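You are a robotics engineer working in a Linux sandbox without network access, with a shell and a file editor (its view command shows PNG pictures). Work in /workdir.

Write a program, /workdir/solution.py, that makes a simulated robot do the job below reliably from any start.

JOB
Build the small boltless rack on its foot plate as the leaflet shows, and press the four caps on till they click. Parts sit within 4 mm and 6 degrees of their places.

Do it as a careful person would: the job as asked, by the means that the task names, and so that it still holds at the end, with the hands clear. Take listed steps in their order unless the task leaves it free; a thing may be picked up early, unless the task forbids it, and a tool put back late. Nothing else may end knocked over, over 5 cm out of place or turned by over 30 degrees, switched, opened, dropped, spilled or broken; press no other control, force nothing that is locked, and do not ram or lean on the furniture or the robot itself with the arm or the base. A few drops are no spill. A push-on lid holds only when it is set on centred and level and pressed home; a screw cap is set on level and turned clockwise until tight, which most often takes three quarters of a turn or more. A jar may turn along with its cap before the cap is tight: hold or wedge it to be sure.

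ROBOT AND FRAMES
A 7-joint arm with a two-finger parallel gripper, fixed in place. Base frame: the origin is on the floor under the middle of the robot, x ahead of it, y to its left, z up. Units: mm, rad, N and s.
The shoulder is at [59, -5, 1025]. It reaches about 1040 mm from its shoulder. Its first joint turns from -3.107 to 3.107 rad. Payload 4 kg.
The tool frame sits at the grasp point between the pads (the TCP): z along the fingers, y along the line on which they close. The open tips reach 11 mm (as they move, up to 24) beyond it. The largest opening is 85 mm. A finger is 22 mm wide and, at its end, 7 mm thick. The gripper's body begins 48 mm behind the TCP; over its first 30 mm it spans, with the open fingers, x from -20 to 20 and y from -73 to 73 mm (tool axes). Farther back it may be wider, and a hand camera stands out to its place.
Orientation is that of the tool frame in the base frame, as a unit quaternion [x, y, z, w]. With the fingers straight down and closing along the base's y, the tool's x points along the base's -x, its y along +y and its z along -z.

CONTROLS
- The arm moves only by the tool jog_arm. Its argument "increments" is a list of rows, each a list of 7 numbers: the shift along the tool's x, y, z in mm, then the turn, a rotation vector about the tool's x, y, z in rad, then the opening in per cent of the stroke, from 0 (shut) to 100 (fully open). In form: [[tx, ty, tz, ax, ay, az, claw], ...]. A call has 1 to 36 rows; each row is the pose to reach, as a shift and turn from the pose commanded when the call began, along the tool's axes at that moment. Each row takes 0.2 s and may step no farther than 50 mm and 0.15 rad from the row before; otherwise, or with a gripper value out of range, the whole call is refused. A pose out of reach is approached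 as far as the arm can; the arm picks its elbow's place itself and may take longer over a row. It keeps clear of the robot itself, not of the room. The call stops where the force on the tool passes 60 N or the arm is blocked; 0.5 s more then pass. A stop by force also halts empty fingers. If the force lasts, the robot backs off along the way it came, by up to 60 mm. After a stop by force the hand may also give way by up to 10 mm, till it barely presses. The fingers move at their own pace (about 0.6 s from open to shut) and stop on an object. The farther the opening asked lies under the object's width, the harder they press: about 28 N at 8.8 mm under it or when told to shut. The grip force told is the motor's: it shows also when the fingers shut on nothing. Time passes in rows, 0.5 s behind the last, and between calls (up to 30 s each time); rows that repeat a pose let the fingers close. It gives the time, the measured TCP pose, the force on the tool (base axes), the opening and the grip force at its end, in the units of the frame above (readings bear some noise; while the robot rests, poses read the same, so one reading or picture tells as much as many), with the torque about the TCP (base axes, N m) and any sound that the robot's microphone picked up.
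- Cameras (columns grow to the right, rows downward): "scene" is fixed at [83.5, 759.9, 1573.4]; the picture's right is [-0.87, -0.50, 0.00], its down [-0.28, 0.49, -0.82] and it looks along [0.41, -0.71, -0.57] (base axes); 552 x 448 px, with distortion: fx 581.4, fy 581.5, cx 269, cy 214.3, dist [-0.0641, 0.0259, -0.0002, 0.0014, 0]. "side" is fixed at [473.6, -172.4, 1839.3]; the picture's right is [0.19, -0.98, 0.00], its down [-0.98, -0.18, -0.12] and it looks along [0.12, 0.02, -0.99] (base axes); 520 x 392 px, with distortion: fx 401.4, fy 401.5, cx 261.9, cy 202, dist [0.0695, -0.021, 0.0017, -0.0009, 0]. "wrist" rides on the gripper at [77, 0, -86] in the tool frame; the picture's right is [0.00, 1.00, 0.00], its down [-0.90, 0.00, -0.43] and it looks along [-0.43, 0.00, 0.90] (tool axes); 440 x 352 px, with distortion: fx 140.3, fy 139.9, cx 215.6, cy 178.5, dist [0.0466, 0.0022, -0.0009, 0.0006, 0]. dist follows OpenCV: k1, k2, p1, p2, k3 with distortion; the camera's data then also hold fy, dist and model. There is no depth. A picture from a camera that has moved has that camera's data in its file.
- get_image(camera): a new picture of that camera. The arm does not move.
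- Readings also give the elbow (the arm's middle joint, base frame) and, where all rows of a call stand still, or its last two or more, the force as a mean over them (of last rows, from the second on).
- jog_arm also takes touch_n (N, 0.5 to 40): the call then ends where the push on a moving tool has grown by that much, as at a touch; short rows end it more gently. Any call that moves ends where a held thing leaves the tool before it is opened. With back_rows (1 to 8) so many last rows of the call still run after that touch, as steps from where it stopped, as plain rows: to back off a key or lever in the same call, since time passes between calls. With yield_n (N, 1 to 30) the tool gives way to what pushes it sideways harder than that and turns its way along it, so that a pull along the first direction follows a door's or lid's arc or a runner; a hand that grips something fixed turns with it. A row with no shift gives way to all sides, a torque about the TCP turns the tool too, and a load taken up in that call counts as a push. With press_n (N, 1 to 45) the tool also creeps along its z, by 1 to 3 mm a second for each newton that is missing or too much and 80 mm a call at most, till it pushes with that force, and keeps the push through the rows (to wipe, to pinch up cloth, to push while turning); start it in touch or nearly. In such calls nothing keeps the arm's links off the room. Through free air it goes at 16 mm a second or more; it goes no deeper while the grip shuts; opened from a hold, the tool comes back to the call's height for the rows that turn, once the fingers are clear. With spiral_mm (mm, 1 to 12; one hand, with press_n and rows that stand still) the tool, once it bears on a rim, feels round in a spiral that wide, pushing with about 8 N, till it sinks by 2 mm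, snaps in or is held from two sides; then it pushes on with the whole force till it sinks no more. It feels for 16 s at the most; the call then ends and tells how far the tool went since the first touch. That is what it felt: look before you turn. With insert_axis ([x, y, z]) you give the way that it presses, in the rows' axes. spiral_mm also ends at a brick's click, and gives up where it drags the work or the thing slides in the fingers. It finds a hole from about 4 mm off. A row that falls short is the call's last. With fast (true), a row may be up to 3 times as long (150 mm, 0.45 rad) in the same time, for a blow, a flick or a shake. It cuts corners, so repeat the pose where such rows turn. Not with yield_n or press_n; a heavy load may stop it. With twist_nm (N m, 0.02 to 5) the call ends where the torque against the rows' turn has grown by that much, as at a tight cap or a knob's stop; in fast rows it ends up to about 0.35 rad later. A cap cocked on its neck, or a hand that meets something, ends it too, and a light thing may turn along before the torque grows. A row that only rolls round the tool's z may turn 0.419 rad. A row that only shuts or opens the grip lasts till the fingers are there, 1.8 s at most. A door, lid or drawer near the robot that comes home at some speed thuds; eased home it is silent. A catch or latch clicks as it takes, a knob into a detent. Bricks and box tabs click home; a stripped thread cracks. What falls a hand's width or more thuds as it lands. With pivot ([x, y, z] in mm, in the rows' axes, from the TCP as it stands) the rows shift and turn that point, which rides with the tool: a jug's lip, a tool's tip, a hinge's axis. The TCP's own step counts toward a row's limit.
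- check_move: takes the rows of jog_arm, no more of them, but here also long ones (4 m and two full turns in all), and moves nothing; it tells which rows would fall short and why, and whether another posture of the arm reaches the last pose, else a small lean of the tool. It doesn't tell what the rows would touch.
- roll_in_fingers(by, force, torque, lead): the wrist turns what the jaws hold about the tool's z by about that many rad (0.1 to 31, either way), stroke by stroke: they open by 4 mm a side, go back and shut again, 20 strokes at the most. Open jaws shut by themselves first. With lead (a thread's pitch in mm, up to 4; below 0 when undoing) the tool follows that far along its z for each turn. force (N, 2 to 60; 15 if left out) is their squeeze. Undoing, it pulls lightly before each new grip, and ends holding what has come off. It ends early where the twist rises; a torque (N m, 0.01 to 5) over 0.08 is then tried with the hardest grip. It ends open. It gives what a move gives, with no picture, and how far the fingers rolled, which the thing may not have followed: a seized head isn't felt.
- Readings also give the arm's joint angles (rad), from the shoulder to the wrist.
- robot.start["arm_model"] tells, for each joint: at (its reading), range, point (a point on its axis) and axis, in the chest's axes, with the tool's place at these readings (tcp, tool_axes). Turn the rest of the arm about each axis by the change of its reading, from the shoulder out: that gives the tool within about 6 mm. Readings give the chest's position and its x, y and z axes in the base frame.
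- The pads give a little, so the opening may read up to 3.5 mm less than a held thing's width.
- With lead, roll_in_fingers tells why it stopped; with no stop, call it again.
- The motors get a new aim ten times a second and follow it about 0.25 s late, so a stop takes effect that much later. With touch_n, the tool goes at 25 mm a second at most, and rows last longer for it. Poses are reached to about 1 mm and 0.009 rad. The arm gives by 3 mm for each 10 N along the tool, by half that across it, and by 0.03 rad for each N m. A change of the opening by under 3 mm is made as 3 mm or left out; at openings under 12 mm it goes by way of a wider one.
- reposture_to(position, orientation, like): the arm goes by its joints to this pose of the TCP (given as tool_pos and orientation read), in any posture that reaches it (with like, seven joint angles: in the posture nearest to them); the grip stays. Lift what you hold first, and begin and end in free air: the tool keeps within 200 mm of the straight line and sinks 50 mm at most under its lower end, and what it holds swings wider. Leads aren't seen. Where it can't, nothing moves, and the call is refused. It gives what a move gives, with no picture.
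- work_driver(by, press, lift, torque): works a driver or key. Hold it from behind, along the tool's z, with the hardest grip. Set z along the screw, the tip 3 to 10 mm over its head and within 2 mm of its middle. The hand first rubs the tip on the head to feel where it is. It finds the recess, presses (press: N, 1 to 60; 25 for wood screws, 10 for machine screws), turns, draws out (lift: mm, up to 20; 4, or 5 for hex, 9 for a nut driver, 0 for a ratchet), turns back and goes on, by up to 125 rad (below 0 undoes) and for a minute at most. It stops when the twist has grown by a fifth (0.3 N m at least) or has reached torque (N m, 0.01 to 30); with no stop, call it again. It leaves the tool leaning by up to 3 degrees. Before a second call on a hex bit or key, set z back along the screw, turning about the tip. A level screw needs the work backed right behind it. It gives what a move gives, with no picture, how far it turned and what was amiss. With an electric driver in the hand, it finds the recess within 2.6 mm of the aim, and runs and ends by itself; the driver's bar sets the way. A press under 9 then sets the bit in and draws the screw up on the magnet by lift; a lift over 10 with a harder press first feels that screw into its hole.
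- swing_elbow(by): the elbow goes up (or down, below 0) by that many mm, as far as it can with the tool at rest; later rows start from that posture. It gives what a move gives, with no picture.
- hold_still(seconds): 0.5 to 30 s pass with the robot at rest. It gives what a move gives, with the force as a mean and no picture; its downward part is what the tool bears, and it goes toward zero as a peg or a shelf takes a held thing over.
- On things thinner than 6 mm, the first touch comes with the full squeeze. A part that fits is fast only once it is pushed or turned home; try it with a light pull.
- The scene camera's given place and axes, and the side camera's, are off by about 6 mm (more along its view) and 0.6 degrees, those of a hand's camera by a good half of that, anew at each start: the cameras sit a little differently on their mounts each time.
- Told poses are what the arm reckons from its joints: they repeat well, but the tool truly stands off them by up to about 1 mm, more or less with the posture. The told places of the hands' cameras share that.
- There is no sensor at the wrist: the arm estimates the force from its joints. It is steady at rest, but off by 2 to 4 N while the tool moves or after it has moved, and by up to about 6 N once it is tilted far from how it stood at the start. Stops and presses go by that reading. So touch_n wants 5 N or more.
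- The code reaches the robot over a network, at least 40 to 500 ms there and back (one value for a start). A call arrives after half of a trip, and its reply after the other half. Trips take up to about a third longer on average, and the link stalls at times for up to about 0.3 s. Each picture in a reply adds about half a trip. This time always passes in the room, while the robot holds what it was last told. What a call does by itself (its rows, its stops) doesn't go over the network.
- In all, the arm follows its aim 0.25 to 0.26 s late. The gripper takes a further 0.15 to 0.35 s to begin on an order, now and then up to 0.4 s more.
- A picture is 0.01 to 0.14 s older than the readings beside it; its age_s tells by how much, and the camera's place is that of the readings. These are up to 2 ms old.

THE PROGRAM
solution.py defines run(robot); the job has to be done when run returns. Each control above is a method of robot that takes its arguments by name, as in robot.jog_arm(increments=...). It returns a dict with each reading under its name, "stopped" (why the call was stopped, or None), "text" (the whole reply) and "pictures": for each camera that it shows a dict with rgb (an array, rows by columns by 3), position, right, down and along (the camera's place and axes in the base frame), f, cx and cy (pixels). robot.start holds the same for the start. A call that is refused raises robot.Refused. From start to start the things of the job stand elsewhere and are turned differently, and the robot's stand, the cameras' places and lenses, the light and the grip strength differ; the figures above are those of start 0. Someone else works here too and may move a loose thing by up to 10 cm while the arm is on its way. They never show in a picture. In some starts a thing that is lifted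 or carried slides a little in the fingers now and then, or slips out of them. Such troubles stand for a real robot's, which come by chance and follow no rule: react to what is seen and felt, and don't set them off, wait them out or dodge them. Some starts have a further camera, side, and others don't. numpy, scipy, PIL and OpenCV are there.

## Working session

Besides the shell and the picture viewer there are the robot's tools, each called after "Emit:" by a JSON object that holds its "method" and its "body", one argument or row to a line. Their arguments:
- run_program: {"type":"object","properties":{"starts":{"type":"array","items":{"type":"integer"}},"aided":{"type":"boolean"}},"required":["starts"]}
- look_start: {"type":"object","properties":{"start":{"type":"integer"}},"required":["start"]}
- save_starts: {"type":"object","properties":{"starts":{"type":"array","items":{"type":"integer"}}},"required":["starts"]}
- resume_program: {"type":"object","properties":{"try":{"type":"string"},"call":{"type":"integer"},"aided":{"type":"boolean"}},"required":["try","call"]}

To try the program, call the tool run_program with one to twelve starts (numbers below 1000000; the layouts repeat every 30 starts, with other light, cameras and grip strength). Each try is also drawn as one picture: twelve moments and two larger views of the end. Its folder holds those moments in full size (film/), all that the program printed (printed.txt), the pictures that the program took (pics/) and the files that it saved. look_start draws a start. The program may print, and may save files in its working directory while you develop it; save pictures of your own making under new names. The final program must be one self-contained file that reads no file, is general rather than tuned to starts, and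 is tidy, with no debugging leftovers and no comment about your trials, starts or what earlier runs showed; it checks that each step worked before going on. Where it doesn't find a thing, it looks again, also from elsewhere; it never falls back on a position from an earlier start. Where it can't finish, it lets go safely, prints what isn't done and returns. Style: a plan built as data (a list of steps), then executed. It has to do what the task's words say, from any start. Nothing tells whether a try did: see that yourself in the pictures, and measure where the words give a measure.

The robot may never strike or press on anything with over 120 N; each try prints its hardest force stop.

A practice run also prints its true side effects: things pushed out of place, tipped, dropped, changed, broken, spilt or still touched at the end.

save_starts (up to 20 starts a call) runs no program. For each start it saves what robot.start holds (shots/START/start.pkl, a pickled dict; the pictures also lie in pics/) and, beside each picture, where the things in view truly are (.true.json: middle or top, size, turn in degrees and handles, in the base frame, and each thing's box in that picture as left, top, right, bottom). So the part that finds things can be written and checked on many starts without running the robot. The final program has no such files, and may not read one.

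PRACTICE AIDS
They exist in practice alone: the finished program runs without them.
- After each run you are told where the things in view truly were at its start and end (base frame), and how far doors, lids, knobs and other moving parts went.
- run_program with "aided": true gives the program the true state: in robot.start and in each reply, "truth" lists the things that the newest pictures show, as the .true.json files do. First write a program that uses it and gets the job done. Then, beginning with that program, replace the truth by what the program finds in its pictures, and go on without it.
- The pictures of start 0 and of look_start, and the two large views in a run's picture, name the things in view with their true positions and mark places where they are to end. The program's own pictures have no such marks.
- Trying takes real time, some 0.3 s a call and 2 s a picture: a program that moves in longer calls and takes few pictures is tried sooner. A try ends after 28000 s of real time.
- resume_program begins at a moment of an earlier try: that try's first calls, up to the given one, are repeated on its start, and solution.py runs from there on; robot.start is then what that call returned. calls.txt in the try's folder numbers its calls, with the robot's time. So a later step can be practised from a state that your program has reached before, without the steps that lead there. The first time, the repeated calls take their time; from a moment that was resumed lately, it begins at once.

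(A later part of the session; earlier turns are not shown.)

```bash
cd /workdir && sed -n 1000,1500p solution.py
```

```text
        points = each(Ts, points)
        hand = (np.minimum(room.distance(points, 30), points[..., 2] - TABLE + 0.5) - keep).min(1)
        _, _, elbow, wrist = self.posture(Ts)
        links = np.concatenate([each(Ts, -np.outer(spaced(190, HAND_LENGTH, 30), Z)), np.stack(
            [wrist + (elbow - wrist) * share for share in np.linspace(0.1, 0.7, 7)], 1)], 1)
        return np.minimum(hand, np.minimum(room.distance(links, 90), links[..., 2] - TABLE).min(1) - 60)

    def polar(self, point):
        """Bearing and radius of a point from the shoulder."""
        p = point - self.shoulder
        return math.atan2(p[1], p[0]), math.hypot(*p[:2])

    def coordinates(self, T):
        """Bearing, radius, height, two angles of lean and the roll of a tool pose."""
        bearing, radius = self.polar(T[:3, 3])
        R = turn(Z, -bearing) @ T[:3, :3]
        lean = aligning(-Z, R[:, 2])
        upright = lean.T @ R
        return np.r_[bearing, radius, T[2, 3], rotvec(lean)[:2], math.atan2(upright[1, 0], upright[0, 0])]

    def poses(self, coordinates):
        """The tool poses that have these coordinates."""
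        bearing, radius, height, lean_x, lean_y, roll = np.atleast_2d(coordinates).T
        R = (Rotation.from_rotvec(np.outer(bearing, Z)) * Rotation.from_rotvec(np.c_[lean_x, lean_y, 0 * roll])
             * Rotation.from_rotvec(np.outer(roll, Z)))
        Ts = np.tile(np.eye(4), (len(roll), 1, 1))
        Ts[:, :3, :3] = R.as_matrix() @ FACING_OUT
        Ts[:, :3, 3] = np.c_[self.shoulder[:2] + radius[:, None] * np.c_[np.cos(bearing), np.sin(bearing)], height]
        return Ts

    def route(self, start, goal, opening, room, load=None):
        """Corners (as coordinates) of a short free path between two tool poses, or None.

        The room to spare must grow with the way from either end, least of all on the way straight up.
        """
        a, b = self.coordinates(start), self.coordinates(goal)
        at_a, at_b = (min(c, 0.7 * c) for c in self.clearance(np.array([start, goal]), opening, room, load))

        def length(p, q):
            return np.linalg.norm((q - p) * METRIC, axis=-1)

        def allowed(path):
            Ts = self.poses(path)
            good = np.isfinite(self.strain(Ts)) | (np.minimum(length(path, a), length(path, b)) < 30)
            from_a, from_b = (np.linalg.norm((path - end) * METRIC * (1, 1, 0.08, 1, 1, 1), axis=1) for end in (a, b))
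            need = np.minimum(18, np.minimum(at_a + 0.15 * from_a, at_b + 0.15 * from_b)) - 1
            good[good] = self.clearance(Ts[good], opening, room, load) > need[good]
            return good

        def free(p, q):
            path = np.linspace(p, q, math.ceil(length(p, q) / 14) + 1)
            Ts = self.poses(path)
            smooth = np.abs(np.diff(self.posture(Ts)[0][:, 6])).max(initial=0) < 1
            return smooth and allowed(path[::4]).all() and allowed(path).all()

        def vias(end):
            options = np.array([[end[0], end[1] - pull, end[2] + rise, *turned]
                                for rise in (30, 70, 120, 180, 240, 310) for pull in (0, 60, 140, 240)
                                for turned in (end[3:], (0, -0.4, end[5] / 2), (0, -0.8, end[5] / 2))])
            return np.r_[[end], options[allowed(options)]]

        outs, ins = vias(a), vias(b)
        out_free = functools.cache(lambda i: i == 0 or free(a, outs[i]))
        in_free = functools.cache(lambda j: j == 0 or free(ins[j], b))
        cost = length(outs, a)[:, None] + length(outs[:, None], ins[None]) + length(ins, b)[None]
        cost += 0.5 * (outs[:, None, 2] + ins[None, :, 2])
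        tries = 0
        for i, j in zip(*np.unravel_index(np.argsort(cost, None), cost.shape)):
            if out_free(i) and in_free(j):
                if free(outs[i], ins[j]):
                    return [a] + [outs[i]] * int(i > 0) + [ins[j]] * int(j > 0) + [b]
                tries += 1
                if tries > 700:
                    break
        return None

    def viewpoints(self, point, height, opening):
        """Free tool poses from which the camera sees a point aslant, from its right and from its left."""
        bearing, radius = self.polar(point)
        for side in (-1, 1):
            options = np.array([(bearing + side * 120 / radius, radius - back, point[2] + height + more, 0, -lean, 0)
                                for more in (0, 30, 60, 100, 140, 190)
                                for back, lean in ((0, -0.2), (40, 0), (80, 0), (110, 0.3), (150, 0.6))])
            Ts = self.poses(options)
            cost = self.strain(Ts) + options[:, 2] / 60
            cost[self.clearance(Ts, opening, self.room()) < 22] = np.inf
            if np.isfinite(cost.min()):
                yield Ts[cost.argmin()]

    def pressing_pose(self, cap):
        """The tool pose in which the tips of the shut fingers bear on the middle of a cap."""
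        top = apply(cap.T, CAP.high * Z)
        Ts = self.poses([(self.polar(top)[0], 0, 0, 0, -lean, roll)
                         for lean in (0, 0.1, 0.2, 0.3, 0.4, 0.6) for roll in (0, -1.5, 1.5)])
        corners = each(Ts, [(x, y, tip_reach(0)) for x in (-11, 11) for y in (-7.5, 7.5)])
        lowest = corners[..., 2] < corners[..., 2].min(1, keepdims=True) + 0.5
        Ts[:, :3, 3] += top - (corners * lowest[..., None]).sum(1) / lowest.sum(1, keepdims=True)
        cost = self.strain(raised(Ts, 15)) + self.strain(raised(Ts, -15)) + 1.5 * np.abs(Ts[:, :2, 2]).sum(1)
        cost[self.clearance(raised(Ts, 3), 0, self.room(cap)) < 2] = np.inf
        return Ts[cost.argmin()] if np.isfinite(cost.min()) else None

    @staticmethod
    def rise(shape, T, tool):
        """How far the open hand must go up from its grip to be well clear of the part."""
        return max(45.0, apply(T, shape.corners)[:, 2].max() - tool[2, 3] + 50)

    def approachable(self, part, T, tool, width, slacks, least_rise=0.0):
        """The widest opening with which the hand can come down on a part at pose T, or None."""
        rise = max(least_rise, self.rise(part.shape, T, tool))
        column = np.array([raised(tool, h) for h in spaced(0, rise, 12)])
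        if not np.isfinite(self.strain(column)).all():
            return None
        room = self.room(part)
        if self.clearance(column[:1], width, room)[0] < 1.5:
            return None
        itself = Boxes([(T, part.shape.solid)])
        for slack in slacks:
            opening = max(13, width + 2 * slack)
            if self.clearance(column, opening, room).min() > 1.5 and \
                    itself.distance(each(column, hand_points(round(opening))[0]), 5).min() > 0.5:
                return opening
        return None

    def liftable(self, part):
        """Whether nothing lies on a part."""
        room, points = self.room(part), apply(part.T, part.shape.points)
        return all(room.distance(points + h * Z, 5).min() > -3 for h in (8, 16, 24, 32))

    def holding_cost(self, shape, T, g):
        """Cost of each grip for a part at pose T: the arm's strain, the weight's leverage and earlier tries of it."""
        tools = T @ g.G
        lever = np.linalg.norm(((g.contact - shape.middle) @ T[:3, :3].T)[:, :2], axis=1)
        repeats = sum((np.linalg.norm(tools[:, :3, 3] - past[:3, 3], axis=1) < 40)
                      & (np.linalg.norm(tools[:, :3, :3] - past[:3, :3], axis=(1, 2)) < 0.75) for past in self.tried)
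        return self.strain(tools) + lever / 70 + 2 * repeats

    def picks(self, part):
        """The grips that the arm can take on a part, with their rolls and costs.

        A hand that is rolled or turned a little gets farther, and the part squares itself as the fingers close.
        """
        g, rows = grips(part.shape), []
        twists = [(g.G[:, :3, 0] * angle, abs(angle)) for angle in 0.08 * np.arange(-6, 7)]
        if part.shape is CAP:
            up = np.tile(part.T[2, :3], (len(g.G), 1))
            twists += [(up * angle, abs(angle) / 2) for angle in (-0.4, -0.2, 0.2, 0.4)]
        for twist, size in twists:
            R = Rotation.from_rotvec(twist).as_matrix()
            rolls = np.tile(np.eye(4), (len(R), 1, 1))
            rolls[:, :3, :3], rolls[:, :3, 3] = R, g.contact - np.einsum('nij,nj->ni', R, g.contact)
            rolled = g._replace(G=rolls @ g.G)
            costs = self.holding_cost(part.shape, part.T, rolled) + 0.3 * self.strain(raised(part.T @ rolled.G, 50))
            able = np.flatnonzero(np.isfinite(costs))
            rows.append((able, rolls[able], (costs + g.cost)[able] + 3 * (size > 0) + 15 * size))
        return [np.concatenate(column) for column in zip(*rows)]

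    def place_costs(self, shape, goal, hover):
        """Cost of each grip at a goal; the camera should see the foot and the slots of a post."""
        g = grips(shape)
        cost = self.holding_cost(shape, goal, g) + 0.3 * self.strain(raised(goal @ g.G, hover))
        if shape is POST:
            offset = (g.G[:, :3, :3] @ CAMERA_PLACE + g.G[:, :3, 3])[:, :2]
            cost += 2 * ramp((offset * unit(g.G[:, :2, 0])).sum(1), 70, 10) + np.abs(g.contact[:, 2] - 134) / 25
            cost += 0.8 * np.abs(g.G[:, 1, 1])
        return cost

    def options(self, part, goals, hover, final):
        """Yields (cost, move) for ways to bring a part to one of the goals, each given as (pose, cost).

        The cheapest come first, and no grip comes more than three times.
        """
        g = grips(part.shape)
        chosen, rolls, pick = self.picks(part)
        tools = part.T @ rolls @ g.G[chosen]
        costs = np.array([pick + extra + (self.place_costs(part.shape, goal, hover) if final else
                                          self.holding_cost(part.shape, goal, g))[chosen] for goal, extra in goals])
        opening = functools.cache(lambda j: self.approachable(
            part, part.T, tools[j], g.width[chosen[j]], (11, 7, 4, 2.5)))
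        placeable = functools.cache(lambda i, k: self.approachable(
            part, goals[i][0], goals[i][0] @ g.G[k], g.width[k], (3.5,), hover))
        order = np.unravel_index(np.argsort(costs, None)[:np.isfinite(costs).sum()], costs.shape)
        offered = Counter()
        for i, j in itertools.islice(((i, j) for i, j in zip(*order) if offered[chosen[j]] < 3 and opening(j)), 3000):
            if placeable(i, k := chosen[j]):
                offered[k] += 1
                yield costs[i, j], Move(part, g.G[k], g.width[k], g.contact[k], rolls[j], opening(j),
                                        self.rise(part.shape, part.T, tools[j]), goals[i][0], final)

    def connected(self, options, hover):
        """The first of the options whose part can also be carried from where it is to its goal."""
        for cost, move in itertools.islice(options, 18):
            part = move.part
            start, end = raised(part.T @ move.roll @ move.G, 30), raised(move.goal @ move.G, hover)
            if self.route(start, end, move.width, self.room(part), apply(inv(move.G), part.shape.points)):
                return cost, move
        return np.inf, None

    def free_spots(self, part, table, count=5):
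        """Places on the table with most room round them, well within reach."""
        inland = ndimage.distance_transform_edt(table)[::5, ::5] * CELL
        xy = FLOOR_PLAN[::5, ::5]
        radius = np.linalg.norm(xy - self.shoulder[:2], axis=2)
        room = self.room(part)
        space = np.min([room.distance(at_height(xy, TABLE + z), 170) for z in (10, 60)], 0)
        size = np.linalg.norm(part.shape.high[:2])
        score = np.minimum(np.minimum(space, 1.5 * inland - 30), 130 + size) - 0.25 * np.abs(radius - 540)
        score -= 0.04 * np.linalg.norm(xy - part.centre[:2], axis=2)
        spots = []
        for _ in range(count):
            spots.append(xy[np.unravel_index(score.argmax(), score.shape)])
            score[np.linalg.norm(xy - spots[-1], axis=2) < 90] = -np.inf
        return spots

    def free_rests(self, part, table):
        """Poses in which a part can rest on the table clear of the others, each with a cost."""
        room = self.room(part)
        rests = [(shift((*spot, 0)) @ T, cost)
                 for spot in self.free_spots(part, table) for T, cost in resting_poses(part.shape)]
        return [(T, cost) for T, cost in rests if room.distance(apply(T, part.shape.points)).min() > 25]

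    def refuges(self, part, in_hand, width, table):
        """Yields the poses in which the held part can be set down, the handiest first."""
        rests = self.free_rests(part, table)
        costs = [self.strain(T[None] @ inv(in_hand))[0] + cost + gap(T, part.T)[1] for T, cost in rests]
        for k in np.argsort(costs):
            T = rests[k][0]
            if np.isfinite(costs[k]) and self.approachable(part, T, T @ inv(in_hand), width, (3.5,), 20):
                yield T

    def way_aside(self, part, table):
        """A move that brings a part to a free spot on the table, or None."""
        rests = self.free_rests(part, table)
        return self.connected(self.options(part, rests, 20, False), 20)[1] if rests else None

    def straddles(self, deck, T):
        """Yields (cost, index, tool) for the end grips on a deck at pose T, with the hand tipped up to clear the table.

        The open hand slides on along its fingers, and the deck squares itself in them as it is lifted.
        """
        (G, costs), room = end_grips(), self.room(deck)
        down = -np.sign((T @ G)[:, 2, 1])
        for slope in (0.45, 0.62, 0.75):
            tools = T @ G @ np.array([about(15 * Z, turn(X, -slope * sign)) for sign in down])
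            ways = np.array([tools @ shift(-back * Z) for back in (0, 25, 50)] + [raised(tools, h) for h in (60, 160)])
            strain = np.mean([self.strain(way) for way in ways], 0)
            for k in np.flatnonzero(np.isfinite(strain)):
                if self.clearance(ways[:, k], END_OPENING, room).min() > 1.5:
                    yield strain[k] + costs[k] + 4 * slope, k, tools[k]

    def way_over(self, deck, table):
        """A move that takes a deck which lies upside down by one end and leaves it right way up, or None."""
        rests = self.free_rests(deck, table)
        places = [place for T, _ in rests for place in self.straddles(deck, raised(T, 17))]
        pairs = [(cost + more, k, pick, place) for cost, k, pick in self.straddles(deck, deck.T)
                 for more, j, place in places if j == k]
        offered = Counter()
        for _, k, pick, place in sorted(pairs, key=lambda pair: pair[0]):
            offered[k] += 1
            G = end_grips()[0][k]
            if offered[k] <= 3 and self.route(raised(pick, hang(pick, G) + 15), raised(place, hang(place, G) + 15), 3,
                                              self.room(deck), apply(inv(G), DECK.points)):
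                return Move(deck, G, 3, apply(G, 15 * Z), inv(deck.T) @ pick @ inv(G), END_OPENING, 45,
                            place @ inv(G), False)
        return None

    def stopovers(self, part, goals, hover, table):
        """Resting poses on the table, each with the cost of going on from there to a goal."""
        shape, g = part.shape, grips(part.shape)
        tips = np.array([(x, 0, 24) for x in (-11, 11)])
        onward = np.min([self.place_costs(shape, goal, hover) + extra for goal, extra in goals], 0) + g.cost
        stops = [(T, cost) for T, cost in self.free_rests(part, table)
                 if not any(np.less(gap(T, past), (70, 0.3)).all() for past in self.visited)]
        if not stops:
            return []
        hold = np.array([np.where(each(T @ g.G, tips)[..., 2].min(1) > TABLE + 1,
                                  self.holding_cost(shape, T, g) + cost / 2, np.inf) for T, cost in stops])
        rest = (hold + onward).min(1)
        rest = np.minimum(rest, (hold + (hold + rest[:, None]).min(0) + g.cost).min(1) + 5)
        return [(T, cost + more) for (T, cost), more in zip(stops, rest) if np.isfinite(more)]

    def choose(self, parts, goals, hover, table):
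        """The best next move to bring one of the parts to a goal, by way of the table if need be."""
        parts = [p for p in parts if self.liftable(p)] or parts
        best = min((self.connected(self.options(p, goals, hover, True), hover) for p in parts),
                   key=lambda option: option[0], default=(np.inf, None))
        for part in parts if best[0] > 8 else ():
            stops = self.stopovers(part, goals, hover, table)
            cost, move = self.connected(self.options(part, stops, 20, False), 20) if stops else (np.inf, None)
            best = min(best, (cost + 2 + 4 * len(self.visited), move), key=lambda option: option[0])
        return best[1]


# ---------------------------------------------------------------- the arm


class Trouble(Exception):
    """Something did not go as expected; the scene needs a new look."""


class Arm:
    """The robot's controls, in terms of tool poses in the base frame."""

    def __init__(self, robot):
        self.robot, self.claw, self.clicked = robot, 100.0, False
        self.note(robot.start)
        joints = np.array(robot.start['arm_model']['point']) + robot.start['chest position']
        self.shoulder = np.r_[joints[0, :2], joints[1, 2]]

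    def note(self, reply):
        self.tool = pose(Rotation.from_quat(reply['orientation']).as_matrix(), reply['tool_pos'])
        self.opening, self.joints = reply['width'], np.array(reply['joint angles'])
        self.clicked |= any(line.startswith('heard') and ('snap' in line or 'click' in line)
                            for line in reply['text'].splitlines())

    def jog(self, Ts, **options):
        """One call through the poses. Returns the reply, whose 'stopped' tells of a touch."""
        steps = inv(self.tool) @ np.array(Ts)
        rows = np.c_[steps[:, :3, 3], rotvec(steps[:, :3, :3]), np.full(len(steps), self.claw)]
        try:
            reply = self.robot.jog_arm(increments=rows.tolist(), **options)
        except self.robot.Refused as refusal:
            raise Trouble(f'a move was refused: {refusal}') from None
        self.note(reply)
        if 'left the tool' in (reply['stopped'] or ''):
            raise Trouble('the part fell out of the fingers')
        if 'out of reach' in reply['text']:
            raise Trouble('a pose was out of reach')
        if reply['stopped'] and not options:
            raise Trouble(f'the arm was stopped: {reply["stopped"]}')
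        return reply

    def follow(self, Ts):
        """Goes through poses in free air, in as many calls as it takes, each of which ends at rest."""
        while len(Ts):
            turned = np.linalg.norm(rotvec((inv(self.tool) @ Ts)[:, :3, :3]), axis=1)
            count = min(33, max(1, np.argmax(np.r_[turned, 9] > 2.6)))
            self.jog(np.r_[Ts[:count], [Ts[:count][-1]] * 3])
            Ts = Ts[count:]

    def line(self, T, step):
        """Poses on the straight way from the tool to T."""
        distance, angle = gap(self.tool, T)
        count = max(1, math.ceil(max(distance / step, angle / min(0.1, step / 100))))
        twist = rotvec(self.tool[:3, :3].T @ T[:3, :3])
        return np.array([pose(self.tool[:3, :3] @ turn(twist, s), (1 - s) * self.tool[:3, 3] + s * T[:3, 3])
                         for s in np.arange(1, count + 1) / count])

    def move(self, T, step=20):
        self.follow(self.line(T, step))

    def reach(self, T):
        """Moves to a near pose unless the tool is as near to it as the arm can get it."""
        for _ in range(2):
            distance, angle = gap(self.tool, T)
            if distance > 1.2 or angle > 0.01:
                self.move(T, 10)

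    def feel(self, T, force=7, step=2.5):
        """Moves straight to a pose unless something is touched first; tells whether it was."""
        while True:
            path = self.line(T, step)
            if self.jog(path[:36], touch_n=force)['stopped']:
                return True
            if len(path) <= 36:
                return False

    def bear_down(self, force):
        """Presses straight down with a force for two seconds."""
        self.jog([self.tool] * 10, press_n=force, insert_axis=(-self.tool[2, :3]).tolist())

    def grip(self, opening):
        """Sets the fingers; zero squeezes."""
        self.claw = min(100.0, opening / 0.85)
        self.jog([self.tool] * 3)

    def reposture(self, T, joints):
        """Goes to a pose by the joints, into the posture nearest to the given one."""
        try:
            self.note(self.robot.reposture_to(position=T[:3, 3].tolist(), like=joints.tolist(),
                                              orientation=Rotation.from_matrix(T[:3, :3]).as_quat().tolist()))
        except self.robot.Refused:
            return False
        return True

    def picture(self):
        return self.robot.get_image(camera='wrist')['pictures']['wrist'], self.tool, self.opening


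# ---------------------------------------------------------------- the job

BEAM_DROP, DECK_DROP = 14.4, 8.0
# How far above its seat a part is lined up, and from what height on down it is in.
HOVER = {POST: 42.0, BEAM: 68.0, DECK: 54.0, CAP: 22.0}
ENTERED = {POST: 17.0, BEAM: 9.0, DECK: 5.5, CAP: 8.0}
SLIDE = {POST: 34, BEAM: 18, DECK: 18, CAP: 14}  # how far a part can slide down in the fingers and still be held
CORNERS, SIDES = list(itertools.product((-1, 1), repeat=2)), [(0, -1), (0, 1)]
PLACES = {POST: CORNERS, BEAM: SIDES, DECK: [(0, 0)], CAP: CORNERS}
HOME = (0, 500, 1060, 0, -0.2, 0)
# Where the hand stands to look the table over, in the planner's coordinates with the bearing in degrees.
SURVEY = [(bearing, 450, 1030, 0, 0, roll)
          for bearing, roll in ((52, -0.3), (30, 0.5), (8, -0.5), (-14, 0.5), (-36, -0.5), (-54, 0.3))] + \
         [(bearing, 660, 1010, 0, -0.4, roll)
          for bearing, roll in ((-44, -0.2), (-26, 0.4), (-8, -0.4), (10, 0.4), (28, -0.4), (46, 0.2))] + \
         [(bearing, 365, 1005, 0, 0, 2.3) for bearing in (32, 2, -28)]
OUTSKIRTS = [(bearing, 350, 995, 0, 0, -2.4) for bearing in (-42, -14, 14, 42)] + \
            [(bearing, 800, 1070, 0, -0.6, 0) for bearing in (36, 20, 4, -12, -28, -44)]
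SURVEY_SKEWS = [(0, 0, 0, 0, 0, 0), (7, -10, -15, 0, 0, 0.3), (-7, 20, -5, 0, -0.1, -0.3)]
SEARCH = [radius * np.array([math.cos(a), math.sin(a), 0])
          for radius, count in ((0, 2), (1.4, 6), (2.8, 10)) for a in np.arange(count) * 2 * np.pi / count]

Step = namedtuple('Step', 'title action site', defaults=[()])


def turns(shape):
    """The turns that leave a shape as it is."""
    count = 4 if shape is CAP else 2
    return np.array([pose(turn(Z, 2 * np.pi * k / count)) for k in range(count)])


def misplacement(part, T):
    """How far the farthest corner of a part is from where it would be at pose T."""
    corners = part.shape.corners
    return np.linalg.norm(each(T @ turns(part.shape), corners) - apply(part.T, corners), axis=2).max(1).min()


def separation(part, other):
    """The gap between two parts as seen from above."""
    first, second = (apply(p.T, p.shape.points)[:, :2] for p in (part, other))
    return KDTree(first).query(second)[0].min()


class Builder:
    """Knows where the parts are, and carries out the steps of the plan."""

    def __init__(self, robot):
        self.arm = Arm(robot)
        self.parts, self.camera, self.surveys = [], None, 0
        self.planner = Planner(self.arm.shoulder, self.parts)
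        self.held = self.in_hand = self.grasp = self.doubtful = None
        self.site, self.pressed, self.queried = np.eye(4), set(), set()

    # ---- where things are and belong

    def all(self, shape):
        return [p for p in self.parts if p.shape is shape]

    @property
    def plate(self):
        if not self.all(PLATE):
            raise Trouble('the foot plate was not found')
        return self.all(PLATE)[0]

    def nominal(self, shape, place):
        """Where the leaflet puts a part; a place is a pair of signs along and across the plate."""
        beam = SOCKET_FLOOR + POCKET_TOP - BEAM_DROP
        height = {POST: SOCKET_FLOOR, BEAM: beam, DECK: beam + 24 - DECK_DROP,
                  CAP: SOCKET_FLOOR + POST_LENGTH - CAP_DEPTH}[shape]
        return self.plate.T @ shift((SOCKET_X * place[0], SOCKET_Y * place[1], height))

    def at(self, shape, place):
        """The part that sits at a place of the rack, if any."""
        T = self.nominal(shape, place)
        return next((p for p in self.all(shape) if p is not self.held and misplacement(p, T) < 6.5), None)

    def filled(self):
        """The sites of the rack, each a shape and a place, at which a part sits."""
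        places = [(shape, place) for shape in PLACES for place in PLACES[shape]] if self.all(PLATE) else []
        return [site for site in places if self.at(*site)]

    def vacancies(self, shape):
        """The poses of the rack's empty places for a shape."""
        places = PLACES.get(shape, []) if self.all(PLATE) else []
        return [self.nominal(shape, place) for place in places if not self.at(shape, place)]

    def fitted(self):
        return [self.at(*site) for site in self.filled()]

    def loose(self):
        fitted = self.fitted()
        return [p for p in self.parts if p.shape in PLACES and p not in fitted]

    def removable(self):
        """The fitted parts that bear no other. Caps overhang the deck, and one that has clicked locks the rack."""
        bearing = [part for site in self.filled() for part in self.bearers(*site)]
        free = [part for part in self.fitted() if part not in bearing]
        return [] if self.pressed else [part for part in free if part.shape is CAP] or free

    def relocate(self, part, T):
        """Notes a new pose of a part; the plate takes along what is fitted on it."""
        for other in self.fitted() if part.shape is PLATE else ():
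            other.T = T @ inv(part.T) @ other.T
        part.T = T

    def bearers(self, shape, place):
        """The parts that take a part at this place."""
        if shape is POST:
            return [self.plate]
        wanted = {CAP: [(POST, place)], BEAM: [(POST, (i, place[1])) for i in (-1, 1)],
                  DECK: [(BEAM, side) for side in SIDES] + [(POST, corner) for corner in CORNERS]}
        parts = [self.at(*bearer) for bearer in wanted[shape]]
        if None in parts:
```

```bash
cd /workdir && sed -n 1500,2023p solution.py
```

```text
        if None in parts:
            raise Trouble(f'what should bear the {shape.name} is not in place')
        return parts

    def seat(self, shape, place, bearers):
        """Where a part goes, given how its bearers stand."""
        T = self.nominal(shape, place)
        if shape is CAP:
            top = apply(bearers[0].T, POST_LENGTH * Z)
            return pose(turn(Z, math.atan2(bearers[0].T[1, 0], bearers[0].T[0, 0])), np.r_[top[:2], T[2, 3]])
        if shape is BEAM:
            ends = [min(apply(post.T, [(s * 13, 0, POCKET_TOP) for s in (-1, 1)]),
                        key=lambda p: np.linalg.norm(p - T[:3, 3])) for post in bearers]
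            along = unit((ends[1] - ends[0]) * (1, 1, 0))
            return pose(aligning(T[:3, 0], along) @ T[:3, :3], np.r_[np.mean(ends, 0)[:2], T[2, 3]])
        if shape is DECK:
            beams, posts = [inv(T) @ p.T for p in bearers[:2]], [inv(T) @ p.T for p in bearers[2:]]
            yaw = np.mean([math.atan(B[1, 0] / B[0, 0]) for B in beams])
            return T @ pose(turn(Z, yaw), (np.mean([P[0, 3] for P in posts]), np.mean([B[1, 3] for B in beams]), 0))
        return T

    # ---- looking

    def look(self):
        return View(self.camera, *self.arm.picture())

    def look_round(self, part):
        """Pictures of a part from two sides."""
        height = 150 if part.shape in (BEAM, DECK) else 70
        views = []
        for T in sorted(self.planner.viewpoints(part.centre, height, self.arm.opening),
                        key=lambda T: gap(T, self.arm.tool)):
            self.travel(T)
            views.append(self.look())
        return views

    def others(self, part):
        return [p for p in self.parts if p is not part]

    def tour(self, stations):
        """Pictures from those of the stations that are free, each time from slightly other places."""
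        stations = np.add(stations, SURVEY_SKEWS[self.surveys % len(SURVEY_SKEWS)])
        stations = self.planner.poses(np.c_[np.radians(stations[:, 0]), stations[:, 1:]])
        roomy = self.planner.clearance(stations, 85, self.planner.room()) > 15
        shots = []
        for T in stations[roomy & np.isfinite(self.planner.strain(stations))]:
            if self.route(T):
                self.travel(T)
                shots.append(self.arm.picture())
        if self.camera is None:
            self.calibrate(shots)
        return [View(self.camera, *shot) for shot in shots]

    def calibrate(self, shots):
        """Finds the table, and how the camera sits on its mount."""
        self.camera = Camera([picture for picture, _, _ in shots])
        views = [View(self.camera, *shot) for shot in shots]
        self.camera.table = table_top(views)
        large = []
        for shape in (PLATE, LEAFLET, DECK):
            large += filter(None, [find_flat(shape, views, large)])
        fit({p: RESTING for p in large if p.shape is not LEAFLET}, views, large, (3, 3, 2, 1.5, 1, 1, 0.7), True)

    def survey(self):
        """Looks the whole table over: checks the known parts and finds the others."""
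        self.go_home()
        self.arm.grip(85)
        first, views = not self.parts, self.tour(SURVEY)
        self.review(views)
        self.doubtful = None
        self.search(views, 0.52)
        if missing(self.parts):
            views += self.tour(OUTSKIRTS)
            self.search(views, 0.42)
        if first:
            lying = [p for p in self.parts if p.shape is not LEAFLET]
            fit({p: RESTING for p in lying}, views, self.parts, (1.5, 1, 0.7), True)
        self.surveys += 1

    def review(self, views):
        """Forgets the parts that are no longer where they were, and one that gave trouble, to find them anew."""
        fitted = self.fitted()
        for part in list(self.parts):
            trial = Part(part.shape, part.T)
            fit({trial: RESTING}, views, self.others(part), (2, 1.5, 1, 0.7))
            seen = agreement(trial, views, self.others(part))
            gone = seen.judged > 30 and (seen.outline < (0.3 if part in fitted else 0.45) or seen.colour < 0.3)
            if gone or part is self.doubtful:
                self.parts.remove(part)
            elif seen.judged > 30 and part not in fitted:
                self.relocate(part, trial.T)

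    def search(self, views, least):
        """Finds missing parts in the views, and looks closely at those that have fallen or been moved."""
        known = list(self.parts)
        near = np.linalg.norm(FLOOR_PLAN - self.arm.shoulder[:2], axis=2) < 980
        region = ndimage.binary_dilation(self.camera.table, iterations=3) & near
        find_missing(self.parts, views, region, least, self.vacancies)
        for plate in self.all(PLATE):  # its corners keep their names, however often it is found anew
            plate.T = self.site = min(plate.T @ turns(PLATE), key=lambda T: gap(T, self.site)[1])
        if (DECK, (0, 0)) in self.filled():  # it hides posts and beams, and could not lie there without them
            mistaken = [p for p in self.loose() if p.shape in (POST, BEAM)]
            hidden = [Part(shape, T) for shape in (POST, BEAM) for T in self.vacancies(shape)]
            self.parts[:] = [p for p in self.parts if p not in mistaken] + hidden
        for part in [p for p in self.loose() if p not in known]:
            if self.surveys or not stands_on_table(part):
                both, others = self.look_round(part) + views, self.others(part)
                part.T = best_fit(part.shape, lookalikes(part), FREE, both, others)[0].T
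                settle(part, both, others)
                orient(part, both, others)
                if quality(part, both, others) < 0.4 or not plausible(part, others):
                    self.parts.remove(part)

    def watch(self, view):
        """Raises trouble if the table shows where a near part should be; once for each, since a survey settles it."""
        for part in self.others(self.held):
            if part not in self.queried and np.linalg.norm(part.centre - view.eye) < 400:
                seen = agreement(part, [view], self.parts)
                if seen.judged > 20 and seen.bare > 0.5 and seen.outline < 0.4:
                    self.queried.add(part)
                    raise Trouble(f'the {part.shape.name} is not where it was')

    def confirm(self, part, view):
        """Corrects a resting part's pose from a near view; less must show of one that a survey has borne out."""
        trial = Part(part.shape, part.T)
        fit({trial: RESTING}, [view], self.others(part), (4, 3, 2, 1.5, 1, 0.7))
        seen = agreement(trial, [view], self.others(part))
        if seen.outline - seen.bare / 2 < (0.2 if part in self.queried else 0.35):
            self.queried.add(part)
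            raise Trouble(f'the {part.shape.name} is not where it was')
        part.T = trial.T

    def see_held(self, view):
        """Finds how the part sits in the fingers, where it may have slid and turned; tells whether it could."""
        part, others = self.held, self.others(self.held)
        before, closing = view.tool @ self.in_hand, view.tool[:3, 1]
        pivot, across = apply(before, self.grasp.contact), unit(np.cross(closing, Z))
        frame = pose(np.c_[across, closing, np.cross(across, closing)])
        swing = 0.003 if part.shape is CAP else 0.04  # a cap is too small to show its tilt

        def trial(drop, angle, move, twist, reaches):
            guess = Part(part.shape, shift(-drop * Z) @ about(pivot, turn(closing, angle)) @ before)
            fit({guess: stiffness(frame, move, twist, pivot - guess.centre)}, [view], others, reaches)
            seen = agreement(guess, [view], others)
            score = (seen.outline * seen.judged + 6) / (seen.judged + 20) - seen.bare - gap(guess.T, before)[1] / 2
            return score, seen.outline, guess.T

        score, _, part.T = trial(0, 0, (0.5, 0.3, 0.1), (0.005, 0.008, 0.005), (2, 1.5, 1, 0.7))
        angles = (0,) if part.shape is CAP else 0.06 * np.arange(-3, 4)
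        slides = itertools.product(range(0, SLIDE[part.shape], 4), angles)
        better, outline, slid = max((trial(drop, angle, (0.7, 0.3, 3), (0.003, swing, 0.003), (3, 2, 1.5, 1, 0.7))
                                     for drop, angle in slides), key=lambda result: result[0])
        if better > score + 0.1 and outline > 0.5:
            part.T = slid
        self.in_hand = inv(view.tool) @ part.T
        seen = agreement(part, [view], others)
        return seen.colour * seen.judged > 10 and seen.outline > seen.bare

    def see_rack(self, views, parts):
        """Corrects the poses of the plate and of the given parts on it from near views."""
        plate, trial = self.plate, Part(PLATE, self.plate.T)
        tie = stiffness(np.eye(4), (2, 2, 0.5), (0.002, 0.002, 0.01))
        fit({trial: tie}, views, self.others(plate), (2, 1.5, 1, 0.7))
        self.relocate(plate, trial.T)
        tie = stiffness(np.eye(4), (0.8, 0.8, 0.1), (0.002, 0.002, 0.03))
        fit({p: tie for p in parts if p is not plate}, views, self.parts, (1.5, 1, 0.7))
        seen = agreement(plate, views, self.parts)
        if seen.judged > 80 and seen.outline < 0.25:
            raise Trouble('the foot plate is not where it was')

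    def inspect(self, part, place):
        """Checks from two sides that a part which was let go sits at its place."""
        shape, bearers = part.shape, self.bearers(part.shape, place)
        part.T = self.seat(shape, place, bearers)
        views = self.look_round(part)
        self.see_rack(views, [part] + bearers)
        tilts = [(0, 0, 0)] + [sign * 0.06 * axis for sign in (-1, 1) for axis in (X, Y)]
        guesses = [part.T] + [raised(part.T @ pose(turn(tilt)), 6) for tilt in tilts]
        free, score = best_fit(shape, guesses, stiffness(np.eye(4), 3, 0.03), views, self.others(part))
        if score > quality(part, views, self.others(part)) + 0.1 and misplacement(free, part.T) > 5.5:
            part.T = free.T
        if score < 0.35 or self.at(shape, place) is not part:
            raise Trouble(f'the {shape.name} does not sit at its place')

    # ---- moving

    def route(self, T):
        load = apply(self.in_hand, self.held.shape.points) if self.held else None
        return self.planner.route(self.arm.tool, T, self.arm.opening, self.planner.room(self.held), load)

    def travel(self, T):
        """Takes the hand, and what it holds, along a free path to a pose."""
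        corners = self.route(T)
        if corners is None:
            raise Trouble('there is no free path')
        path = []
        for p, q in zip(corners, corners[1:]):
            size = max(np.linalg.norm((q - p)[:3] * (max(p[1], q[1]), 1, 1)) / 42,
                       (abs(q[0] - p[0]) + np.linalg.norm(q[3:5] - p[3:5]) + abs(q[5] - p[5])) / 0.13)
            shares = np.linspace(0, 1, math.ceil(1.7 * size) + 3)[1:]
            path += [p + (q - p) * s for s in shares - 0.7 * np.sin(2 * np.pi * shares) / (2 * np.pi)]
        self.arm.follow(self.planner.poses(path))
        if self.held and not self.gripping():
            raise Trouble(f'the {self.held.shape.name} fell out of the fingers')

    def rise_clear(self, height):
        """Raises the hand by up to a height, as far as the arm reaches."""
        column = np.array([raised(self.arm.tool, h) for h in spaced(0, height, 10)])
        reachable = np.cumprod(self.planner.posture(column)[1] < 730).sum()
        if reachable > 1:
            self.arm.move(column[reachable - 1], 10)

    def go_home(self):
        """Raises the empty hand and brings the arm into its usual posture."""
        if self.arm.tool[2, 3] < 1000:
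            high = self.planner.poses((self.planner.polar(self.arm.tool[:3, 3])[0], *HOME[1:]))[0]
            if self.route(high) is None:
                self.rise_clear(1000 - self.arm.tool[2, 3])
            self.travel(high)
        here = self.planner.coordinates(self.arm.tool)
        if abs(self.arm.joints[2]) > 1 or self.arm.joints[1] < 0 or abs(self.arm.joints[6]) > 1.8:
            home = self.planner.poses((np.clip(here[0], -0.8, 0.8), *HOME[1:]))
            if not self.arm.reposture(home[0], self.planner.posture(home)[0][0]):
                here[5] += 2 * np.pi * np.sign(self.arm.joints[6]) * (here[5] * self.arm.joints[6] < -2)
                self.arm.follow(self.planner.poses(np.linspace(here, (here[0], *HOME[1:]), 34)[1:]))
                self.arm.reposture(home[0], self.planner.posture(home)[0][0])

    def gripping(self):
        """Whether the fingers stand as far apart as the part of the last grasp is wide."""
        width = self.grasp.width
        return max(1.2, width - 3.5) < self.arm.opening < width + 2.5

    def take(self, move):
        """Looks at the part from above its grip, grips it and lifts it. Fails where it lies otherwise than planned."""
        part, arm, planned = move.part, self.arm, move.part.T
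        self.planner.tried.append(part.T @ move.roll @ move.G)
        arm.grip(move.opening)
        self.travel(raised(part.T @ move.roll @ move.G, move.rise))
        view = self.look()
        self.watch(view)
        self.confirm(part, view)
        tool = part.T @ move.roll @ move.G
        if misplacement(part, planned) > 2 and not self.planner.approachable(
                part, part.T, tool, move.width, ((move.opening - move.width) / 2,)):
            return False
        arm.reach(raised(tool, move.rise))
        if arm.feel(tool, 10, 5):
            arm.move(raised(tool, move.rise))
            raise Trouble(f'the hand met something on its way down to the {part.shape.name}')
        arm.grip(0)
        self.grasp = move
        if not self.gripping():
            arm.grip(move.opening)
            arm.move(raised(tool, move.rise))
            raise Trouble(f'the fingers did not close on the {part.shape.name}')
        in_hand = inv(arm.tool) @ part.T
        contact = apply(in_hand, move.contact)
        squared = about(contact, aligning(in_hand[:3, :3] @ move.G[:3, 1], Y))
        self.held, self.in_hand = part, shift(-contact[1] * Y) @ squared @ in_hand
        arm.move(raised(arm.tool, 30), 8)
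        return True

    def let_go(self):
        """Opens the fingers and withdraws the hand upward."""
        part, arm = self.held, self.arm
        part.T, self.held = arm.tool @ self.in_hand, None
        arm.grip(max(13, self.grasp.width + 7))
        self.rise_clear(self.planner.rise(part.shape, part.T, arm.tool))

    def over(self, T):
        """The tool pose that keeps the held part clear above a pose on the table, even if it has slid down."""
        return raised(T @ inv(self.in_hand), SLIDE[self.held.shape] + 11)

    def set_down(self, T):
        """Puts the held part down at a pose on the table."""
        part = self.held
        self.travel(self.over(T))
        view = self.look()
        made_out = self.see_held(view)
        self.watch(view)
        if made_out:
            self.arm.reach(raised(T @ inv(self.in_hand), 20))
        self.arm.feel(raised(T @ inv(self.in_hand), -4), 6, 1.5)
        self.let_go()
        part.T = T

    def insert(self, goal, place):
        """Lines the held part up over its seat by sight, and lowers it in by feel."""
        arm, shape = self.arm, self.held.shape
        bearers = self.bearers(shape, place)
        variant = inv(self.seat(shape, place, bearers)) @ goal

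        def target(height, offset=(0, 0, 0)):
            return raised(self.seat(shape, place, bearers) @ shift(offset) @ variant @ inv(self.in_hand), height)

        def line_up(height):
            for _ in range(3):
                view = self.look()
                if not self.see_held(view):
                    raise Trouble(f'the {shape.name} cannot be made out in the fingers')
                self.see_rack([view], bearers)
                distance, angle = gap(arm.tool, target(height))
                if distance < 2.5 and angle < 0.02:
                    return
                arm.reach(target(height))

        def entered(offset):
            arm.feel(target(-4, offset))
            height = arm.tool[2, 3] - target(0)[2, 3]
            if not 3 < height < ENTERED[shape]:
                return height <= 3
            arm.feel(target(-4, offset), 12)
            self.see_held(self.look())
            return gap(arm.tool, target(0))[1] < (0.035 if shape in (BEAM, DECK) else 0.15)

        height = HOVER[shape]
        self.travel(target(height))
        self.planner.tried.append(target(0))
        arm.clicked = False
        for count, offset in enumerate(SEARCH):
            if count in (0, 1, 4, 8, 13):
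                line_up(height)
            arm.reach(target(height, offset))
            if entered(offset):
                return self.let_go()
            height = max(arm.tool[2, 3] - target(0)[2, 3], ENTERED[shape]) + 8
            arm.move(raised(arm.tool, 8), 6)
        raise Trouble(f'the {shape.name} would not go in')

    def recover(self):
        """Gets the hand empty and free after trouble."""
        part = self.held
        if part and not self.gripping():
            self.parts.remove(part)
            self.held = None
        self.rise_clear(60 if self.arm.tool[2, 3] < 1000 else 0)
        if self.held:
            part.T = self.arm.tool @ self.in_hand
            for T in itertools.islice(self.planner.refuges(part, self.in_hand, self.grasp.width, self.camera.table), 8):
                if self.route(self.over(T)):
                    self.set_down(T)
                    break
            else:
                self.arm.feel(raised(self.arm.tool, TABLE - self.arm.tool[2, 3]), 6)
                self.let_go()
            self.doubtful = part

    def set_aside(self, part):
        """Moves a part to a free spot on the table; tells whether it could."""
        for _ in range(2):
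            move = self.planner.way_aside(part, self.camera.table)
            if move and self.take(move):
                self.set_down(move.goal)
                return True
        return False

    def extricate(self, part):
        """Sets aside the parts that hem one in, the nearest first, till that one can be set aside too."""
        fixtures = [p for p in self.parts if p.shape not in PLACES]
        if Planner(self.arm.shoulder, fixtures).way_aside(part, self.camera.table):
            for _ in range(8):
                if self.set_aside(part):
                    return
                neighbours = self.removable() + [p for p in self.loose() if p is not part and separation(p, part) < 50]
                if not any(map(self.set_aside, sorted(neighbours, key=lambda p: separation(p, part)))):
                    return

    # ---- the steps

    def clear_site(self):
        """Sets aside the loose parts that the rack would hem in before their turn comes."""
        shapes = list(PLACES)
        for part in [p for p in self.loose() if separation(p, self.plate) < 130]:
            stages = shapes[:shapes.index(part.shape) + 1]
            nearer = shift(5 * unit((part.centre - self.plate.centre) * (1, 1, 0)))
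            rack = [Part(shape, nearer @ self.nominal(shape, place)) for shape in stages for place in PLACES[shape]]
            fitted = self.fitted()
            rest = [p for p in self.parts if p not in fitted and p.shape not in stages[:-1]]
            if not Planner(self.arm.shoulder, rack + rest).way_aside(part, self.camera.table):
                self.extricate(part)

    def right_deck(self):
        """Turns the deck over by one end, should it have fallen on its ribs."""
        arm, deck = self.arm, next((p for p in self.all(DECK) if p.T[2, 2] < -0.5), None)
        if deck is None:
            return
        self.doubtful, move = deck, self.planner.way_over(deck, self.camera.table)
        if move is None:
            raise Trouble('the deck lies upside down where it cannot be turned')
        back = shift(-move.rise * Z)
        arm.grip(move.opening)
        self.travel(deck.T @ move.roll @ move.G @ back)
        self.confirm(deck, self.look())
        pick, place = deck.T @ move.roll @ move.G, move.goal @ move.G
        arm.reach(pick @ back)
        if arm.feel(pick, 10, 5):
            arm.move(pick @ back)
            raise Trouble('the hand met something on its way to the end of the deck')
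        arm.grip(0)
        self.held, self.in_hand, self.grasp = deck, inv(move.G), move
        arm.move(raised(pick, hang(pick, move.G) + 15), 8)
        self.travel(raised(place, hang(place, move.G) + 15))
        arm.move(raised(place, hang(place, move.G)), 5)
        self.held, deck.T = None, move.goal
        arm.grip(move.opening)
        arm.move(place, 6)
        arm.move(place @ back, 6)
        self.survey()

    def clear_way(self, shape, place):
        """Sets aside the loose parts that lie where a part would pass on its way down to a place."""
        way = Boxes([(raised(self.nominal(shape, place), h), shape.solid) for h in spaced(0, HOVER[shape], 12)])
        for part in self.loose():
            if way.distance(apply(part.T, part.shape.points)).min() < 2:
                self.extricate(part)

    def next_move(self, shape, place):
        """The best move to bring a loose part to a place or nearer to it; else the part is freed for a new start."""
        seat = self.seat(shape, place, self.bearers(shape, place))
        tips = 0.08 * np.arange(-5, 6) if shape is BEAM else (0,)  # a tipped beam can be set farther out
        goals = [(seat @ S @ about(5 * Z, turn(X, tip)), 2 * (tip != 0) + 12 * abs(tip))
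                 for S in turns(shape) for tip in tips]
        loose = [p for p in self.loose() if p.shape is shape]
        if not loose:
            raise Trouble(f'no loose {shape.name} was found')
        move = self.planner.choose(loose, goals, HOVER[shape], self.camera.table)
        if move is None:
            for part in loose:
                self.doubtful = part
                self.extricate(part)
            raise Trouble(f'no {shape.name} could be reached')
        return move

    def put(self, shape, place):
        """Brings a loose part to its place on the rack, by way of the table if it must be gripped anew."""
        self.planner.visited.clear()
        for _ in range(7):
            if self.at(shape, place):
                return
            if abs(self.arm.joints[2]) > 1.3:
                self.go_home()
            self.clear_way(shape, place)
            move = self.next_move(shape, place)
            if not self.take(move):
                continue
            if not move.final:
                self.set_down(move.goal)
                self.planner.visited.append(move.goal)
                continue
            self.insert(move.goal, place)
            if shape is CAP:
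                (self.pressed.add if self.arm.clicked else self.pressed.discard)(place)
            self.inspect(move.part, place)
            return self.planner.tried.clear()
        raise Trouble(f'the {shape.name} could not be brought to its place')

    def press(self, shape, place):
        """Presses a cap home with the tips of the shut fingers, till it is heard to click."""
        self.put(shape, place)
        if place in self.pressed:
            return
        arm, cap = self.arm, self.at(shape, place)
        self.inspect(cap, place)
        tool = self.planner.pressing_pose(cap)
        if tool is None:
            raise Trouble('the cap cannot be reached')
        arm.grip(0)
        self.travel(raised(tool, 12))
        arm.clicked = False
        for force in (34, 40, 45):
            arm.reach(raised(tool, 12))
            if not arm.feel(raised(tool, -10), 8):
                raise Trouble('the cap is not where it was')
            arm.bear_down(force)
            arm.move(raised(tool, 12), 6)
            if arm.clicked:
                self.pressed.add(place)
                return self.rise_clear(30)
        raise Trouble('the cap did not click')

    def done(self, step):
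        """Whether a step's result stands, by the latest pictures and the clicks that were heard."""
        if not step.site:
            return True
        return step.site in self.filled() and (step.action == 'put' or step.site[1] in self.pressed)

    def make_plan(self):
        """The steps in the leaflet's order; places far from the robot come first."""
        def sites(shape):
            radius = {place: self.planner.polar(self.nominal(shape, place)[:3, 3])[1] for place in PLACES[shape]}
            return enumerate(((shape, place) for place in sorted(radius, key=radius.get, reverse=True)), 1)

        plan = [Step('clear round the plate', 'clear_site')]
        plan += [Step(f'stand post {n}', 'put', site) for n, site in sites(POST)]
        plan += [Step(f'hook in beam {n}', 'put', site) for n, site in sites(BEAM)]
        plan += [Step('have the deck right way up', 'right_deck')]
        plan += [Step('lay the deck on', 'put', site) for _, site in sites(DECK)]
        plan += [Step(f'set cap {n} on', 'put', site) for n, site in sites(CAP)]
        plan += [Step(f'press cap {n} home', 'press', site) for n, site in sites(CAP)]
        return plan


def run(robot):
    """Works through the plan. After trouble, and at the end, the table is surveyed and what is missing is done."""
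    builder, plan, setbacks = Builder(robot), [], Counter()
    while max(setbacks.values(), default=0) < 10:
        title = 'look the table over'
        try:
            builder.recover()
            builder.survey()
            plan = plan or builder.make_plan()
            if all(map(builder.done, plan)):
                print('The rack is built and its four caps have clicked home.')
                return
            for step in plan:
                title = step.title
                getattr(builder, step.action)(*step.site)
            setbacks['last look'] += 1
        except (Trouble, ValueError) as trouble:  # a fit without a solution raises ValueError
            print(f'{title}: {trouble}')
            setbacks[title] += 1
    with contextlib.suppress(Trouble, ValueError):
        builder.recover()
    print('Not done:', ', '.join(step.title for step in plan if not builder.done(step)) or 'the whole rack')
```

```bash
cd /workdir && python - <<'E'
import ast,re,collections
s=open('solution.py').read()
t=ast.parse(s)
names=collections.Counter(re.findall(r'[A-Za-z_]\w*',s))
defs=set()
for n in ast.walk(t):
    if isinstance(n,(ast.FunctionDef,ast.ClassDef)): defs.add(n.name)
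    if isinstance(n,ast.Name) and isinstance(n.ctx,ast.Store): defs.add(n.id)
    if isinstance(n,ast.alias): defs.add(n.asname or n.name)
    if isinstance(n,ast.Attribute) and isinstance(n.ctx,ast.Store): defs.add(n.attr)
print([d for d in defs if names[d]<2])
E
md5sum solution.py; cp solution.py solution_final_036.py
```

```text
[]
d166948940d097565fa8846ac4d9d9a7  solution.py
```

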